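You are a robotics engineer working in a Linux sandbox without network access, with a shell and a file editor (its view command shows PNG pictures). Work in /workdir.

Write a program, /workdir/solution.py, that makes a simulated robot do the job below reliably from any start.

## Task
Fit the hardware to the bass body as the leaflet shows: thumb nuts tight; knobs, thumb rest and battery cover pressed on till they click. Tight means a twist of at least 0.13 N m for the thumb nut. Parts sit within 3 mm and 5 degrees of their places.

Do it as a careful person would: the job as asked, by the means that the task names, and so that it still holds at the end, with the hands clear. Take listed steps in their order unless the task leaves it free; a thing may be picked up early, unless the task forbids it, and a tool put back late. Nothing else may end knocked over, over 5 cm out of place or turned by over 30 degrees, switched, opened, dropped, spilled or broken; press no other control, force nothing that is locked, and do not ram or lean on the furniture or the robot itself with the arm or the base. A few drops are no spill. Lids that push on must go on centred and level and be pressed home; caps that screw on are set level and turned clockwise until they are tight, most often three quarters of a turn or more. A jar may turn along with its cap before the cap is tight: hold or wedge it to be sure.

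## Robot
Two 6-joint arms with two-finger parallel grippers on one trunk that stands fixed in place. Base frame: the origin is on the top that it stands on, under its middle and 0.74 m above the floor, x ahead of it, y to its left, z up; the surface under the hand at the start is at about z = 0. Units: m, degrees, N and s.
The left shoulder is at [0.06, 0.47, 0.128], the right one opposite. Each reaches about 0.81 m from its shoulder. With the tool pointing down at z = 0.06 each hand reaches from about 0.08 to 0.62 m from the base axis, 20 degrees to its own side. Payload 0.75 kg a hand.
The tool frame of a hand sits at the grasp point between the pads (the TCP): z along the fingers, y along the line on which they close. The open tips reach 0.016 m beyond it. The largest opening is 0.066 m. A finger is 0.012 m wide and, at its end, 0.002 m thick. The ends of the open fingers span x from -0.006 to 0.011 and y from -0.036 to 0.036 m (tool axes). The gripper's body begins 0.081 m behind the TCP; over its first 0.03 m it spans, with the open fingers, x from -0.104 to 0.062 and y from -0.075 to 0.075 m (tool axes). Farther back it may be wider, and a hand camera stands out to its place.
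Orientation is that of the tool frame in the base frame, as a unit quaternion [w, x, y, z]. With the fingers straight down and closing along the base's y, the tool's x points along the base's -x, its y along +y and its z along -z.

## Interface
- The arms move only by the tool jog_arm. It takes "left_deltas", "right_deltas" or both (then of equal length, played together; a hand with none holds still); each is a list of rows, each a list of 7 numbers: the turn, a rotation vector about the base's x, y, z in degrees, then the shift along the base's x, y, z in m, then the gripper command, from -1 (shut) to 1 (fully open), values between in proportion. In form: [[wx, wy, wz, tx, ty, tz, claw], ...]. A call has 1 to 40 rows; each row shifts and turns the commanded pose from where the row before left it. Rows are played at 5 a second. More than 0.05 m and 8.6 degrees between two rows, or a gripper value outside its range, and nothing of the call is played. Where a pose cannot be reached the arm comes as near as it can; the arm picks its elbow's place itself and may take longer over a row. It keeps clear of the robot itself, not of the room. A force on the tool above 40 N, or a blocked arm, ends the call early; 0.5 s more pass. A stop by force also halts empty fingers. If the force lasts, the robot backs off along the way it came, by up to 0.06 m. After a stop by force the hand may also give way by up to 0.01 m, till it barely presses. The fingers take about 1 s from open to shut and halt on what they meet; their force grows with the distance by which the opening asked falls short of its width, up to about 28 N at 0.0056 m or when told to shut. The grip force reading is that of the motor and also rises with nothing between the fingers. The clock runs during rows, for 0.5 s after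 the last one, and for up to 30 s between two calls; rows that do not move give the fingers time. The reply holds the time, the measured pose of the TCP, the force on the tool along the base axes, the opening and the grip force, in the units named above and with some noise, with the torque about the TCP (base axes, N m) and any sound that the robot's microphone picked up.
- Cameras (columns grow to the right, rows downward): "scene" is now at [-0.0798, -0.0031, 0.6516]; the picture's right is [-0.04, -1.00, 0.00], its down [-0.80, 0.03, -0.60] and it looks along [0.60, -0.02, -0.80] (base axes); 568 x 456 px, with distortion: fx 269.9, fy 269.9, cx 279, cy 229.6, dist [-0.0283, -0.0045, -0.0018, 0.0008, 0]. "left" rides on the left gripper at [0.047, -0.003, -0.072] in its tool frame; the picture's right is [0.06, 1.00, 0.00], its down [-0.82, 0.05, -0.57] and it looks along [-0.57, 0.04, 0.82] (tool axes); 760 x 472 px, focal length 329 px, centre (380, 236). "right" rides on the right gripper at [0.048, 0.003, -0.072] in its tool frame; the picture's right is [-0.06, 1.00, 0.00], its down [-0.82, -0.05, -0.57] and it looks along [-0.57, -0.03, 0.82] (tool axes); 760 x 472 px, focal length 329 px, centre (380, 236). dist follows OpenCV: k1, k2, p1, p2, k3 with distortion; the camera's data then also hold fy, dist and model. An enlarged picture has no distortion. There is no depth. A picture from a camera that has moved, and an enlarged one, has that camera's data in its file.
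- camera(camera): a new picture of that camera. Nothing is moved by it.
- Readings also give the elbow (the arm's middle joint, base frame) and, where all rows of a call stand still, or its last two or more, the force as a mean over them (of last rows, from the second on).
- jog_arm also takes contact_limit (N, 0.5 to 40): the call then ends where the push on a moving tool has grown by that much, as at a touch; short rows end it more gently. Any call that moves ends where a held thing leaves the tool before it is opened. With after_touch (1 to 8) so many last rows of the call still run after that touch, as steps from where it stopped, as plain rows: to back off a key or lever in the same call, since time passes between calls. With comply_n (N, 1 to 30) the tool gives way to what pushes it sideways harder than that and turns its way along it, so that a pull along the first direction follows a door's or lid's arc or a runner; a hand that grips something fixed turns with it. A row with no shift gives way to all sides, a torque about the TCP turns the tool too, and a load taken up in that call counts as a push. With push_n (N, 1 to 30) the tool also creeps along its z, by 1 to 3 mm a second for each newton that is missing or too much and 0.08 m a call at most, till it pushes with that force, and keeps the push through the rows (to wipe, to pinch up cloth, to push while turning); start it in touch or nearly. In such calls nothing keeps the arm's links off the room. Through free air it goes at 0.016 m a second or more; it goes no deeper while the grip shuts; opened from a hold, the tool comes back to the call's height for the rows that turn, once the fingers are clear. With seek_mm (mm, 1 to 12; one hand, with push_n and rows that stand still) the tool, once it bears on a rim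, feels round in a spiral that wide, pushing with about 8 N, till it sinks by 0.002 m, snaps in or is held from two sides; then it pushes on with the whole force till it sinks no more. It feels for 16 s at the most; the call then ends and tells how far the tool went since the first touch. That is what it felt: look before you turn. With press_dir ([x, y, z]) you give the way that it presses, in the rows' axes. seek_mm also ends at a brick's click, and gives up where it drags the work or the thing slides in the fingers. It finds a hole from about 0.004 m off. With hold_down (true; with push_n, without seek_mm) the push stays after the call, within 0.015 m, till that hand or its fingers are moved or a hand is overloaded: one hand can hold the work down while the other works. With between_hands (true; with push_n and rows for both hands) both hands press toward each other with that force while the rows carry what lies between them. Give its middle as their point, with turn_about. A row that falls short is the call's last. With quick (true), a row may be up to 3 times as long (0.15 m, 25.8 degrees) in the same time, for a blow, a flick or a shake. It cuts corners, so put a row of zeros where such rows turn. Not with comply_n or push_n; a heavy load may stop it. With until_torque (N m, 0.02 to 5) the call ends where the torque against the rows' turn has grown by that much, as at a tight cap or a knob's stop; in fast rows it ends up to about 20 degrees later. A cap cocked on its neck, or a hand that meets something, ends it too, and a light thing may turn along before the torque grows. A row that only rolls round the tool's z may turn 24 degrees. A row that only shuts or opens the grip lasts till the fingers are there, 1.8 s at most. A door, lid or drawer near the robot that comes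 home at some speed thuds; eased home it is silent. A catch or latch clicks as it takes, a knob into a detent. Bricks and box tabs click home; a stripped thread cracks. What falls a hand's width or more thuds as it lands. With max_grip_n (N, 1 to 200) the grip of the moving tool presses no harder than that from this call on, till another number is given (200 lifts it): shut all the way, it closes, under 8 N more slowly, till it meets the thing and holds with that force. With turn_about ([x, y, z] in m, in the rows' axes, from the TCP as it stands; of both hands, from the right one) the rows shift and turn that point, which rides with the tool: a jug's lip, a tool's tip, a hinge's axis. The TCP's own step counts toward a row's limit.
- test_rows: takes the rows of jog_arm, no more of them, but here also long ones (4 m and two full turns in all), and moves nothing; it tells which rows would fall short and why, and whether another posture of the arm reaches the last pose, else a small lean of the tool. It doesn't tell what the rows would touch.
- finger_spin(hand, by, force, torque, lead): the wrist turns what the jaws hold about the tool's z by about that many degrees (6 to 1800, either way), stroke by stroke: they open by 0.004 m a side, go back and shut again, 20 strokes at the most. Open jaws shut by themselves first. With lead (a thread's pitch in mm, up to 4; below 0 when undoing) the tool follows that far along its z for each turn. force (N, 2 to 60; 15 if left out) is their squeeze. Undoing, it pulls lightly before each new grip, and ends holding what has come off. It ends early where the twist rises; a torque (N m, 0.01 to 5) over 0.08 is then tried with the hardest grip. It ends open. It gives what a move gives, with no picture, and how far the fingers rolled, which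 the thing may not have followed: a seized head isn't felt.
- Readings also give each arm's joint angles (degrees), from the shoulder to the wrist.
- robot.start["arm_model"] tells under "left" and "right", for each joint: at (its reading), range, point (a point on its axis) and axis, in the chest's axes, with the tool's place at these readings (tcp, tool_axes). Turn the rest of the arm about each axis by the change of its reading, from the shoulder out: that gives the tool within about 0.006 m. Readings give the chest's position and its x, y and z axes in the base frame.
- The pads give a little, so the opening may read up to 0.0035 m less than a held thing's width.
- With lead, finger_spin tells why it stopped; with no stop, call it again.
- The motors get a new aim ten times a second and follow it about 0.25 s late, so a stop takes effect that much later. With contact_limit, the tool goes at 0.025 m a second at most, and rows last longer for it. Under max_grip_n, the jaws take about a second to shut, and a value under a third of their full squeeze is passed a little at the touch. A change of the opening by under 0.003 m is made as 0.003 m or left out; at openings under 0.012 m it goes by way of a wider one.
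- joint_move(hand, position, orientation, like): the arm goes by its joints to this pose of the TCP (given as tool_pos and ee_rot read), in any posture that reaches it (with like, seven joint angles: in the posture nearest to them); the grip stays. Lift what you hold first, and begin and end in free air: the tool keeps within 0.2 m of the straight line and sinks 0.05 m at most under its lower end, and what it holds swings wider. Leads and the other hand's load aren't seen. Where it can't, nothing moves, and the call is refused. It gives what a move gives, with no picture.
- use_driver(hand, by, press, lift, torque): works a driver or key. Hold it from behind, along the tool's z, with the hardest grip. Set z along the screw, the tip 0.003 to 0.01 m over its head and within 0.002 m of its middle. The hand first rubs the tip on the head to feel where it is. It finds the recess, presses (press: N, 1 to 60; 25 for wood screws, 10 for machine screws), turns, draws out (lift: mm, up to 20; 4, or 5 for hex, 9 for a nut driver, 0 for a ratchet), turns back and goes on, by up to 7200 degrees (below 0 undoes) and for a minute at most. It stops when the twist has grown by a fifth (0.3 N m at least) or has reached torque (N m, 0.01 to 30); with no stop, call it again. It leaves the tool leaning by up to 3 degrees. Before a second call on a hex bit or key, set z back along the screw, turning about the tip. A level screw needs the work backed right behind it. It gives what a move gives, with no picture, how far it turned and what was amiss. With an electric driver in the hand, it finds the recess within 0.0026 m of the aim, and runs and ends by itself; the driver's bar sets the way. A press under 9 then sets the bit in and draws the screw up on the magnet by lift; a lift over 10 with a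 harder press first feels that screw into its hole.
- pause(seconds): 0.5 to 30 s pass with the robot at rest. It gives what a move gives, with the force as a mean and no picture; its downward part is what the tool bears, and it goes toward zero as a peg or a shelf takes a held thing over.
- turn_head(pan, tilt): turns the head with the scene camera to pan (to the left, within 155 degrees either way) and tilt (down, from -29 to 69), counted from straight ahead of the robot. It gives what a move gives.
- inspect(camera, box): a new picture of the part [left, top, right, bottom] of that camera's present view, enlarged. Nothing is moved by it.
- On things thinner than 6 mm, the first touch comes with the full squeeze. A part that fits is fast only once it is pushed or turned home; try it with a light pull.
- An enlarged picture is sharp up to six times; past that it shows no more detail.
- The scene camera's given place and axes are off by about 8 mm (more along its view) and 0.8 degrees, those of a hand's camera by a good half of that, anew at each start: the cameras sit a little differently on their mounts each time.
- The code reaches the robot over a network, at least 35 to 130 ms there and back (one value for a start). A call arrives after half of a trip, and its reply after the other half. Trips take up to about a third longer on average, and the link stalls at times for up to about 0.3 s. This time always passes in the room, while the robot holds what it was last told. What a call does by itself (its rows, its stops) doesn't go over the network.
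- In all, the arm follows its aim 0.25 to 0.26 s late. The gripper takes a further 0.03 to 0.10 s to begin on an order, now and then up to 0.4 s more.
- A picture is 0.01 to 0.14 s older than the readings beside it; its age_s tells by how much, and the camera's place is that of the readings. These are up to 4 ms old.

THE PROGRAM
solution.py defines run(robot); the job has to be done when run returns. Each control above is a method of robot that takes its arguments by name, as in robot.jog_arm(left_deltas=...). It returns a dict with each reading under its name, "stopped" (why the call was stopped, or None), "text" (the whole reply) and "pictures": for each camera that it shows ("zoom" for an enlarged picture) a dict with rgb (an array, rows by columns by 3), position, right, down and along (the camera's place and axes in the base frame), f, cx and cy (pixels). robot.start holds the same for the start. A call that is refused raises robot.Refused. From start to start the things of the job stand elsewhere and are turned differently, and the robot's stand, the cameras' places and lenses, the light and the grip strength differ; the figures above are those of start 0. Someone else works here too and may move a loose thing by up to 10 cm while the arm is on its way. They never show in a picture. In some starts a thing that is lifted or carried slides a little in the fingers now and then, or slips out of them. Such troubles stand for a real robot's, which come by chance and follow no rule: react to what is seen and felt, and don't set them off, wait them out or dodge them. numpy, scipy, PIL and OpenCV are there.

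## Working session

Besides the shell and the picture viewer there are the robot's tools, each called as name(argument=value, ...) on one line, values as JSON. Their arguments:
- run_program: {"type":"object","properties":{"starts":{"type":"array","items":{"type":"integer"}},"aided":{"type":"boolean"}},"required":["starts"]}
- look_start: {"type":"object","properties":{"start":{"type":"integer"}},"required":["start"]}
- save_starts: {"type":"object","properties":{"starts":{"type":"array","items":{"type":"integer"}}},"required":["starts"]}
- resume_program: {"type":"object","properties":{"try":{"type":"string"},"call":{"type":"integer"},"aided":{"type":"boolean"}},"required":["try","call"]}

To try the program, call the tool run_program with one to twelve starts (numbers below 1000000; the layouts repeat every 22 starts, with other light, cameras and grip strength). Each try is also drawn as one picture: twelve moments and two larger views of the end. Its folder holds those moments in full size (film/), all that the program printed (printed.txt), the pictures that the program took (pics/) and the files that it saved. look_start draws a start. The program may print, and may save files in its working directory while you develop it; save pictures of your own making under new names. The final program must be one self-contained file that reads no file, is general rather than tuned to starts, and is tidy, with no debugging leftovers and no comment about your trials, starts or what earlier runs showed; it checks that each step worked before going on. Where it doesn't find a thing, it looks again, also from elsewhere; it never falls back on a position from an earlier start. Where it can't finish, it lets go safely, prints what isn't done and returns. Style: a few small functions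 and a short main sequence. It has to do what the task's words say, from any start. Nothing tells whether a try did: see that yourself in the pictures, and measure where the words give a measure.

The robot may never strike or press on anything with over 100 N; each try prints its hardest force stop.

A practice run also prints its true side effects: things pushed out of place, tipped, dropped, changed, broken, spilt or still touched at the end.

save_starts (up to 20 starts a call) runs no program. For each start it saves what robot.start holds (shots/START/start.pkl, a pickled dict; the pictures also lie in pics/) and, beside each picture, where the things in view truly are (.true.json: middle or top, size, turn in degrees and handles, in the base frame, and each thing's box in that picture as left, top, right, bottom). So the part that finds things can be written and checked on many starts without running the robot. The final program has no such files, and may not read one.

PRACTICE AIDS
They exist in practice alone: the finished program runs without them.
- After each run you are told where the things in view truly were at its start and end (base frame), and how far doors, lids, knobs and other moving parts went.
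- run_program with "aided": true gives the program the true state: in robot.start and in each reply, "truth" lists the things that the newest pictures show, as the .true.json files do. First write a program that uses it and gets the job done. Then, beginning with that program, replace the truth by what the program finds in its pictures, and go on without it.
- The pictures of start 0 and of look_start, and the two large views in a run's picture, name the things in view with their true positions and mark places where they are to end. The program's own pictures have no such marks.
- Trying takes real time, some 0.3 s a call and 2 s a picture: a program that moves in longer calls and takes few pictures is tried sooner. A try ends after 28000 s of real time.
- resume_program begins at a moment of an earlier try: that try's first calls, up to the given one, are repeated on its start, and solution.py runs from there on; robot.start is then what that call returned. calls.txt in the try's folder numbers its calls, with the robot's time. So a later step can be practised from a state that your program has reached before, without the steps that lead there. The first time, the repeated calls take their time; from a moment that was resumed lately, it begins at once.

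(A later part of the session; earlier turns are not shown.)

```bash
cd /workdir && cat src/m_main.py dev/harness.py dev/build.py dev/rep.py dev/ed.py dev/tplan.py dev/tsurv.py dev/texam.py dev/troute.py
```

```text
# ---------------------------------------------------------------- the job

ATTEMPTS = 24


def lies_at(part, seat):
    """Whether a part stands in or on its place."""
    kind = part.kind
    miss = min((gap(part.pose @ turned, seat) for turned in kind.turns), key=lambda miss: norm(miss[:3]))
    return (norm(miss[3:5]) < 2.5 and miss[5] < kind.entered and norm(miss[:2]) < 6 * DEG
            and (abs(miss[2]) < 4 * DEG or not kind.ways))


def next_part(bench, kind, place):
    """The loose part of a kind that is to go to a place next."""
    loose = [part for part in bench.parts if part.kind is kind and part.place is None]
    if loose and bench.last_seen is None:
        return min(loose, key=lambda part: norm(gap(part.pose, bench.body @ place)[3:]))
    part = locate(bench, kind)
    if part is not None and lies_at(part, bench.body @ seat_of(bench, kind, place)):
        part.place = place
    return part


def holds(arm):
    return arm.held is not None and arm.opening > arm.held.kind.size.min() - 6


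def put_back(bench, arm):
    """Sets what the hand still holds back where it lay, or else down where the hand is, and lets go."""
    arm.call("pause", seconds=1)
    with suppress(Trouble):
        if holds(arm):
            arm.glide(within_reach(arm, raised(arm.tool, 20)), 4)
            set_down(bench, arm, arm.held.pose, arm.opening + 10)
    with suppress(Trouble):
        if holds(arm):
            arm.push(3, 25)
    if arm.held is not None:
        bench.lose(arm.held, carry(arm.tool, TIPS))
    let_go(arm, arm.opening + 10 * (arm.claw == 0))


def recover(bench):
    """After a step that failed: empties the hand, clears it away and takes stock."""
    arm = bench.working
    if arm is not None:
        arm.mishaps.append(arm.tool)
        with suppress(Trouble):
            put_back(bench, arm)
        arm.held = None
        withdraw(bench, arm)
    if bench.body_in_doubt:
        look_again(bench)


def withdraw(bench, arm):
    """Parks the hand and gives it a fresh command there; rises first where no way is clear."""
    for _ in range(3):
        with suppress(Trouble):
            bench.park()
            arm.jump(parking_pose(arm))
            return
        with suppress(Trouble):
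            arm.glide(within_reach(arm, raised(arm.tool, 50)))


def advance(bench, part, place):
    """Carries a loose part one leg nearer to its place."""
    kind = part.kind
    leg = Planner(bench.relief(part), bench.arms, part).next_leg(bench.body @ seat_of(bench, kind, place))
    if leg is None:
        bench.lose(part, part.pose[:3, 3])
        raise Trouble(f"no hand can take the {kind.name}")
    note("LEG", kind.name, leg.arm.hand, leg.grasp.width, lean_of(leg.goal @ leg.grasp.tool) / DEG, leg.final, leg.start, leg.goal, leg.cost)
    take(bench, part, leg)
    if leg.final:
        put_in(bench, part, leg, place)
    else:
        set_down(bench, leg.arm, leg.goal, leg.grasp.opening)


def fill(bench, kind, place):
    """Fits a part to one place, by as many legs and attempts as it takes; returns whether that is done."""
    part = None
    for arm in bench.arms:
        arm.mishaps = []
    for _ in range(ATTEMPTS):
        try:
            if part not in bench.parts:
                part = next_part(bench, kind, place)
            if part is None:
                return False
            if part.place is None:
                advance(bench, part, place)
            if part.place is not None:
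                (screw_tight if kind.fixing == "screw" else press_home)(bench, part, place)
                return True
        except Trouble as trouble:
            note("TROUBLE", kind.name, trouble)
            recover(bench)
    return False


def run(robot):
    bench = Bench(robot)
    steps = [(kind, place) for kind in KINDS for place in kind.places]
    try:
        view = survey(bench)
        calibrate(bench)
        list_parts(bench, view)
        while steps and checkpoint(bench, 19 - len(steps)) is None and fill(bench, *steps[0]):
            steps.pop(0)
    except Trouble as trouble:
        print(f"Stopped: {trouble}")
    if bench.working is not None:
        withdraw(bench, bench.working)
    print("Not fitted: " + ", ".join(kind.name for kind, _ in steps) if steps else "All parts are fitted.")
import sys; sys.path.insert(0,'/workdir/dev')
from dv import *
import dv,traceback,copy
class Proxy:
    def __init__(s,robot): s.r=robot; s.start=robot.start; s.Refused=robot.Refused; s.n=0; s.t=0; s.log=[]; s.truth=robot.start.get('truth'); s.keep=True
    def __getattr__(s,n):
        if n.startswith('__'): raise AttributeError(n)
        f=getattr(s.r,n)
        def g(**k):
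            s.n+=1; r=f(**k); s.t=r.get('time',s.t); s.last=r
            if r.get('truth'): s.truth=r['truth']
            q=dict(r); q['pictures']={c:{a:b for a,b in p.items() if a!='rgb'} for c,p in r.get('pictures',{}).items()}; s.log.append((n,k,q))
            extra={a:b for a,b in r.items() if a not in ('text','pictures','truth','time','stopped','chest position','chest axes','head pan, tilt') and not a.startswith(('left_','right_')) and 'joints allow' not in a and not a.startswith(('stopped in','hardest press'))}
            if n not in('inspect','camera') and (r.get('stopped') or extra): note('   >',n,(r.get('stopped') or '').split(';')[0],str(extra or '').replace('approached as far as the arm can','')[:170])
            return r
        return g
    def __getstate__(s): return dict(start=s.start,n=s.n,t=s.t)
    def __setstate__(s,d): s.__dict__.update(d)
RB=None; LOG=None
def fmt(w):
    if isinstance(w,(float,np.floating)): return '%.2f'%w
    if isinstance(w,np.ndarray) and w.shape==(6,): return sh(w)
    if isinstance(w,np.ndarray) and w.shape==(4,4): return '(%.1f %.1f %.1f %.1f°)'%(*w[:3,3],yaw_of(w)/DEG)
    return str(w)
def note(*w): LOG.write(f'{RB.n} {RB.t:.0f}s '+' '.join(fmt(x) for x in w)+'\n'); LOG.flush()
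def keep(name,view,*extra):
    pic={a:b for a,b in view.picture.items() if a!='rgb'}
    pickle.dump((cv2.imencode('.png',view.rgb)[1],pic,view.pose,cv2.imencode('.png',view.hidden)[1],extra),open(f'view_{RB.n:04d}_{name}.pkl','wb'))
def snap(name,view,items,**k):
    keep(name,view,[n for n,s in SHAPES.items() if s is items[0][0]],[i[1] for i in items])
    try: cv2.imwrite(f'snap_{RB.n:04d}_{name}.jpg',label(overlay(view,items,**k),f'{RB.n} {name}')[:,:,::-1],[1,93])
    except Exception as e: note('snapfail',e)
def checkpoint(bench,name):
    if not os.path.exists('ck_base.pkl'): pickle.dump((bench.grain,RB.start),open('ck_base.pkl','wb'))
    g,r=bench.grain,bench.robot; bench.grain=bench.robot=None
    for a in bench.arms: a.robot=None; a.reply={k:v for k,v in a.reply.items() if k!='pictures'}
    pickle.dump((bench,RB.n),open(f'ck_{name}.pkl','wb')); note('CK',name)
    bench.grain,bench.robot=g,r
    for a in bench.arms: a.robot=r
def restore(path):
    b,RB.n=pickle.load(open(path,'rb')); b.grain,RB.start=pickle.load(open(os.path.dirname(path)+'/ck_base.pkl','rb')); b.robot=RB
    K={k.name:k for k in KINDS}
    for a in b.arms: a.robot=RB; a.mishaps=[]
    for p in b.parts: p.kind=K[p.kind.name]
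    return b
def truth(kind,pose,r=25):
    for t in RB.truth or []:
        if NAMES.get(t['name'],t['name'])==kind.name and norm(np.array(t['centre'][:2])*1000-pose[:2,3])<r: note('  TRUTH',np.array(t['centre'])*1000,t['yaw'],t['tilt'],np.array(t['foot_top_z'])*1000)
def resume(path,first=None,last=19):
    b=restore(path); steps=[(k,p) for k in KINDS for p in k.places]
    for i in range(int(path.split('_')[-1][:-4]) if first is None else first,last):
        checkpoint(b,i)
        if not fill(b,*steps[i]): print('FAILED at',i); break
    b.park(); return b
def spy():
    f=S.sight_fitted
    def g(bench,part,place):
        try: return f(bench,part,place)
        finally: truth(part.kind,bench.body@place,8)
    S.sight_fitted=g
def main(robot,fn):
    global RB,LOG
    RB=Proxy(robot); LOG=open('log.txt','w'); S.note=note; S.snap=snap; S.checkpoint=checkpoint; spy(); t=time.time()
    try: fn(RB)
    except Exception: note(traceback.format_exc()); print(traceback.format_exc()[-700:])
    finally: pickle.dump(RB.log,open('log.pkl','wb')); print('calls',RB.n,'robot s',RB.t,'real',round(time.time()-t),'cpu',round(time.process_time()),'MB',__import__('resource').getrusage(0).ru_maxrss//1024)
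import glob,sys,os
def text(): return ''.join(open(f).read() for f in sorted(glob.glob('/workdir/src/*.py')))
def load(ns=None):
    import types
    m=types.ModuleType('sol'); sys.modules['sol']=m
    for f in sorted(glob.glob('/workdir/src/*.py')): exec(compile(open(f).read(),f,'exec'),m.__dict__)
    return m
import sys,re,glob
for run in sys.argv[1:]:
  for d in sorted(glob.glob(f'/workdir/runs/{run}*')):
    L=open(d+'/log.txt').read().split('\n'); out=[]; cur=None; last=None
    for l in L:
        m=re.match(r'(\d+) (\d+)s (.*)',l)
        if not m: continue
        n,t,x=m.groups(); x=x.strip(); w=None
        if x.startswith('CK'): w=f'| {x[3:]}@{n}'
        elif x.startswith('LEG'):
            g=re.match(r'LEG (.*) (left|right) (\S+) (\S+) (True|False)',x); w=g[1][:2]+g[1][-1]+g[2][0].upper()+f'{float(g[4]):.0f}'+('' if g[5]=='True' else '~')
        elif x.startswith('OUT'): w='o'
        elif x.startswith('pressed'): w='P'+x.split()[1]
        elif x.startswith('tighten'): w='T'+x.split()[1][0]+x.split()[2].split('.')[0]
        elif x.startswith(('TROUBLE','NOT PUT')): w=f'<{n}:'+re.sub(r'stopped in row \d+ \(\w+ hand\): |; the commanded.*|the ','',x[8:])[-38:]+'>'
        elif 'leant' in x: w=f'!LEANT{n}'
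        elif 'would meet' in x: w='!self'
        elif 'out of reach' in x: w='!reach'
        elif 'heard' in x and 'snap' not in x: w='!'+x.split("'heard': ")[1][:14]
        elif x.startswith('examine'): w='ex'
        if w and (w!=last or w=='o'): out.append(w)
        last=w or last
    print(d.split('/')[-1],t+'s',' '.join(out)[:1800]+(' CRASH' if any('Traceback' in l for l in L) else ''))
def sub(f,*pairs):
    s=open('/workdir/src/'+f).read()
    for a,b in zip(pairs[::2],pairs[1::2]):
        assert a in s,(f,a); s=s.replace(a,b)
    open('/workdir/src/'+f,'w').write(s)
def cut(f,a,b,new):
    s=open('/workdir/src/'+f).read(); i=s.index(a); j=s.index(b,i) if b else len(s); open('/workdir/src/'+f,'w').write(s[:i]+new+s[j:])
from dv import *
class R: pass
rb=R(); rb.start=pickle.load(open('/workdir/shots/0/start.pkl','rb')); arms=[Arm(rb,h) for h in('left','right')]
K={k.name:k for k in KINDS}
if not os.path.exists('/tmp/worlds.pkl'):
    S_=pickle.load(open('/tmp/surv.pkl','rb')); W={}
    for s,(v,z,B,tr) in S_.items():
        lf=find_leaflet(v); v.hide([LEAFLET],lf.pose,3); tb=find_table(v); r,l,far=tb
        v.hidden|=~silhouette(v,loop(far+20,l-r-16,0,0,far/2-18,(l+r)/2)); v.hide(ROBOT_FEET,np.eye(4),5)
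        for a,b in zip(BODY_RIM,np.roll(BODY_RIM,1,0)): v.hide([np.array([(*p,z) for p in (a,b) for z in (0,-40)])],B,3)
        cv2.fillPoly(v.hidden,[v.project(carry(B,np.c_[BODY_RIM,0*BODY_RIM[:,0]])).astype(np.int32)],1)
        W[s]=(tb,lf.pose,B,truths(tr)+[('thumb nut',P) for _,P in find_kind(v,K['thumb nut'],4,colour_maps(v))])
    pickle.dump(W,open('/tmp/worlds.pkl','wb'))
W=pickle.load(open('/tmp/worlds.pkl','rb'))
for s,(tb,lf,B,T) in W.items():
    if sys.argv[1:] and str(s) not in sys.argv[1:]: continue
    parts=[Part(K[n],P) for n,P in T]; msg=''; t=time.time()
    for k in KINDS:
        msg+=' '+k.name[:2]+k.name[-1]+':'
        for place in k.places:
            loose=[p for p in parts if p.kind is k and p.place is None]
            if not loose: msg+='MISSING'; continue
            part=min(loose,key=lambda p:norm(p.pose[:2,3]-(B@place)[:2,3]))
            for it in range(4):
                rel=Relief(tb,lf,B,[p for p in parts if p is not part])
                try: leg=Planner(rel,arms,part).next_leg(B@place)
                except Trouble: msg+='NONE'; break
                msg+=f"{leg.arm.hand[0].upper()}{lean_of(leg.goal@leg.grasp.tool)/DEG:.0f}"+(f"o{leg.grasp.off_centre:.0f}" if leg.grasp.off_centre else "")+(f"({leg.cost:.1f})" if leg.cost>4.5 and leg.final else '')
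                part.pose=leg.goal
                if leg.final: break
            part.pose=B@place; part.place=place; msg+=','
    print(s,round(time.time()-t),np.round(B[:2,3]),round(yaw_of(B)/DEG),msg,flush=True)
print('MB',__import__('resource').getrusage(0).ru_maxrss//1024)
from dv import *
from PIL import Image
def tiles(d,a,b):
    T=[]
    for f in sorted(glob.glob(d+'/pics/*_zoom.json'))[a:b]:
        j=json.load(open(f)); j['rgb']=np.array(Image.open(f[:-4]+'png').convert('RGB')); T.append(j)
    return T
if __name__=='__main__':
    d='/workdir/runs/027_start40'; T=tiles(d,0,8); print(len(T),{k:v for k,v in T[0].items() if k!='rgb'})
    v=join_tiles(T,picture_pose(T[0])); g=guess_body(v); f=find_body(v); print(g[:3,3],yaw_of(g)/DEG,f.pose[:3,3],yaw_of(f.pose)/DEG,f.support)
    im=overlay(v,[(BODY,f.pose)],size=900,half=700,gamma=1); cv2.imwrite('/tmp/a.png',im[:,:,::-1])
from dv import *
import harness as H
run,ck,name=sys.argv[1:4]
b,_=pickle.load(open(f'/workdir/runs/{run}/ck_{ck}.pkl','rb')); K={k.name:k for k in KINDS}
for p in b.parts: p.kind=K[p.kind.name]
kind=K[name]; ims=[]
for n in sys.argv[4:]:
    f=glob.glob(f'/workdir/runs/{run}/view_{int(n):04d}_*')[0]; v,ex=load_view(f); old=ex[1][0]
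    v.hidden[:]=0; a=b.arms[1]; tool=v.pose@inverse(a.eye); v.hide(fingers(66)+knuckles(66),tool,0.4); uncluttered(b,v); t=time.time()
    mid=carry(old,kind.middle)
    if 'examine' in f:
        fits=sorted([fit for z in (0,40) for fit in find_any_way_up(v,kind,np.r_[mid[:2],z],70,2)],key=lambda f:-f.evidence)[:3]
        im=overlay(v,[(kind.shape,f.pose) for f in fits],half=120,size=400)
    else:
        lev=np.r_[mid[:2],carry(old,kind.points)[:,2].min()]
        flat=refine(v,kind.shape,squared(kind,find_any_way_up(v,kind,lev,14,1)[0].pose),spread((.2,.2,3),5),1.5); close=find_leaning(v,kind,flat); fits=[flat,close]
        im=overlay(v,[(kind.shape,close.pose)],size=400)
    ims.append(label(im,n)); print(n,round(time.time()-t,1),[(np.round([f.support,f.all_round,f.seen,f.evidence,tilt_of(f.pose)/DEG],2).tolist(),np.round(carry(f.pose,kind.middle)).tolist()) for f in fits])
sheet(ims,cols=4)
import harness as H
from harness import *
class R: pass
for ck in sys.argv[1:]:
    H.RB=R(); b=restore(f'/workdir/runs/{ck}.pkl'); k,place=[(k,p) for k in KINDS for p in k.places][int(ck.split('_')[-1])]; part=next_part(b,k,place)
    rel=b.relief(part); leg=Planner(rel,b.arms,part).next_leg(b.body@place); a=leg.arm
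    print(a.hand,b.table,fmt(leg.start),fmt(leg.goal),lean_of(leg.start@leg.grasp.tool)/DEG,leg.cost)
    for back in (0,12,35):
        t=backed_off(leg.start@leg.grasp.tool,back); q=a.solve(t); tool,(be,el,wr)=forward(a.shoulder,q); print(np.round(q/DEG),be.round(),rel.clearance(a,q,finger_points(40)).round())
```

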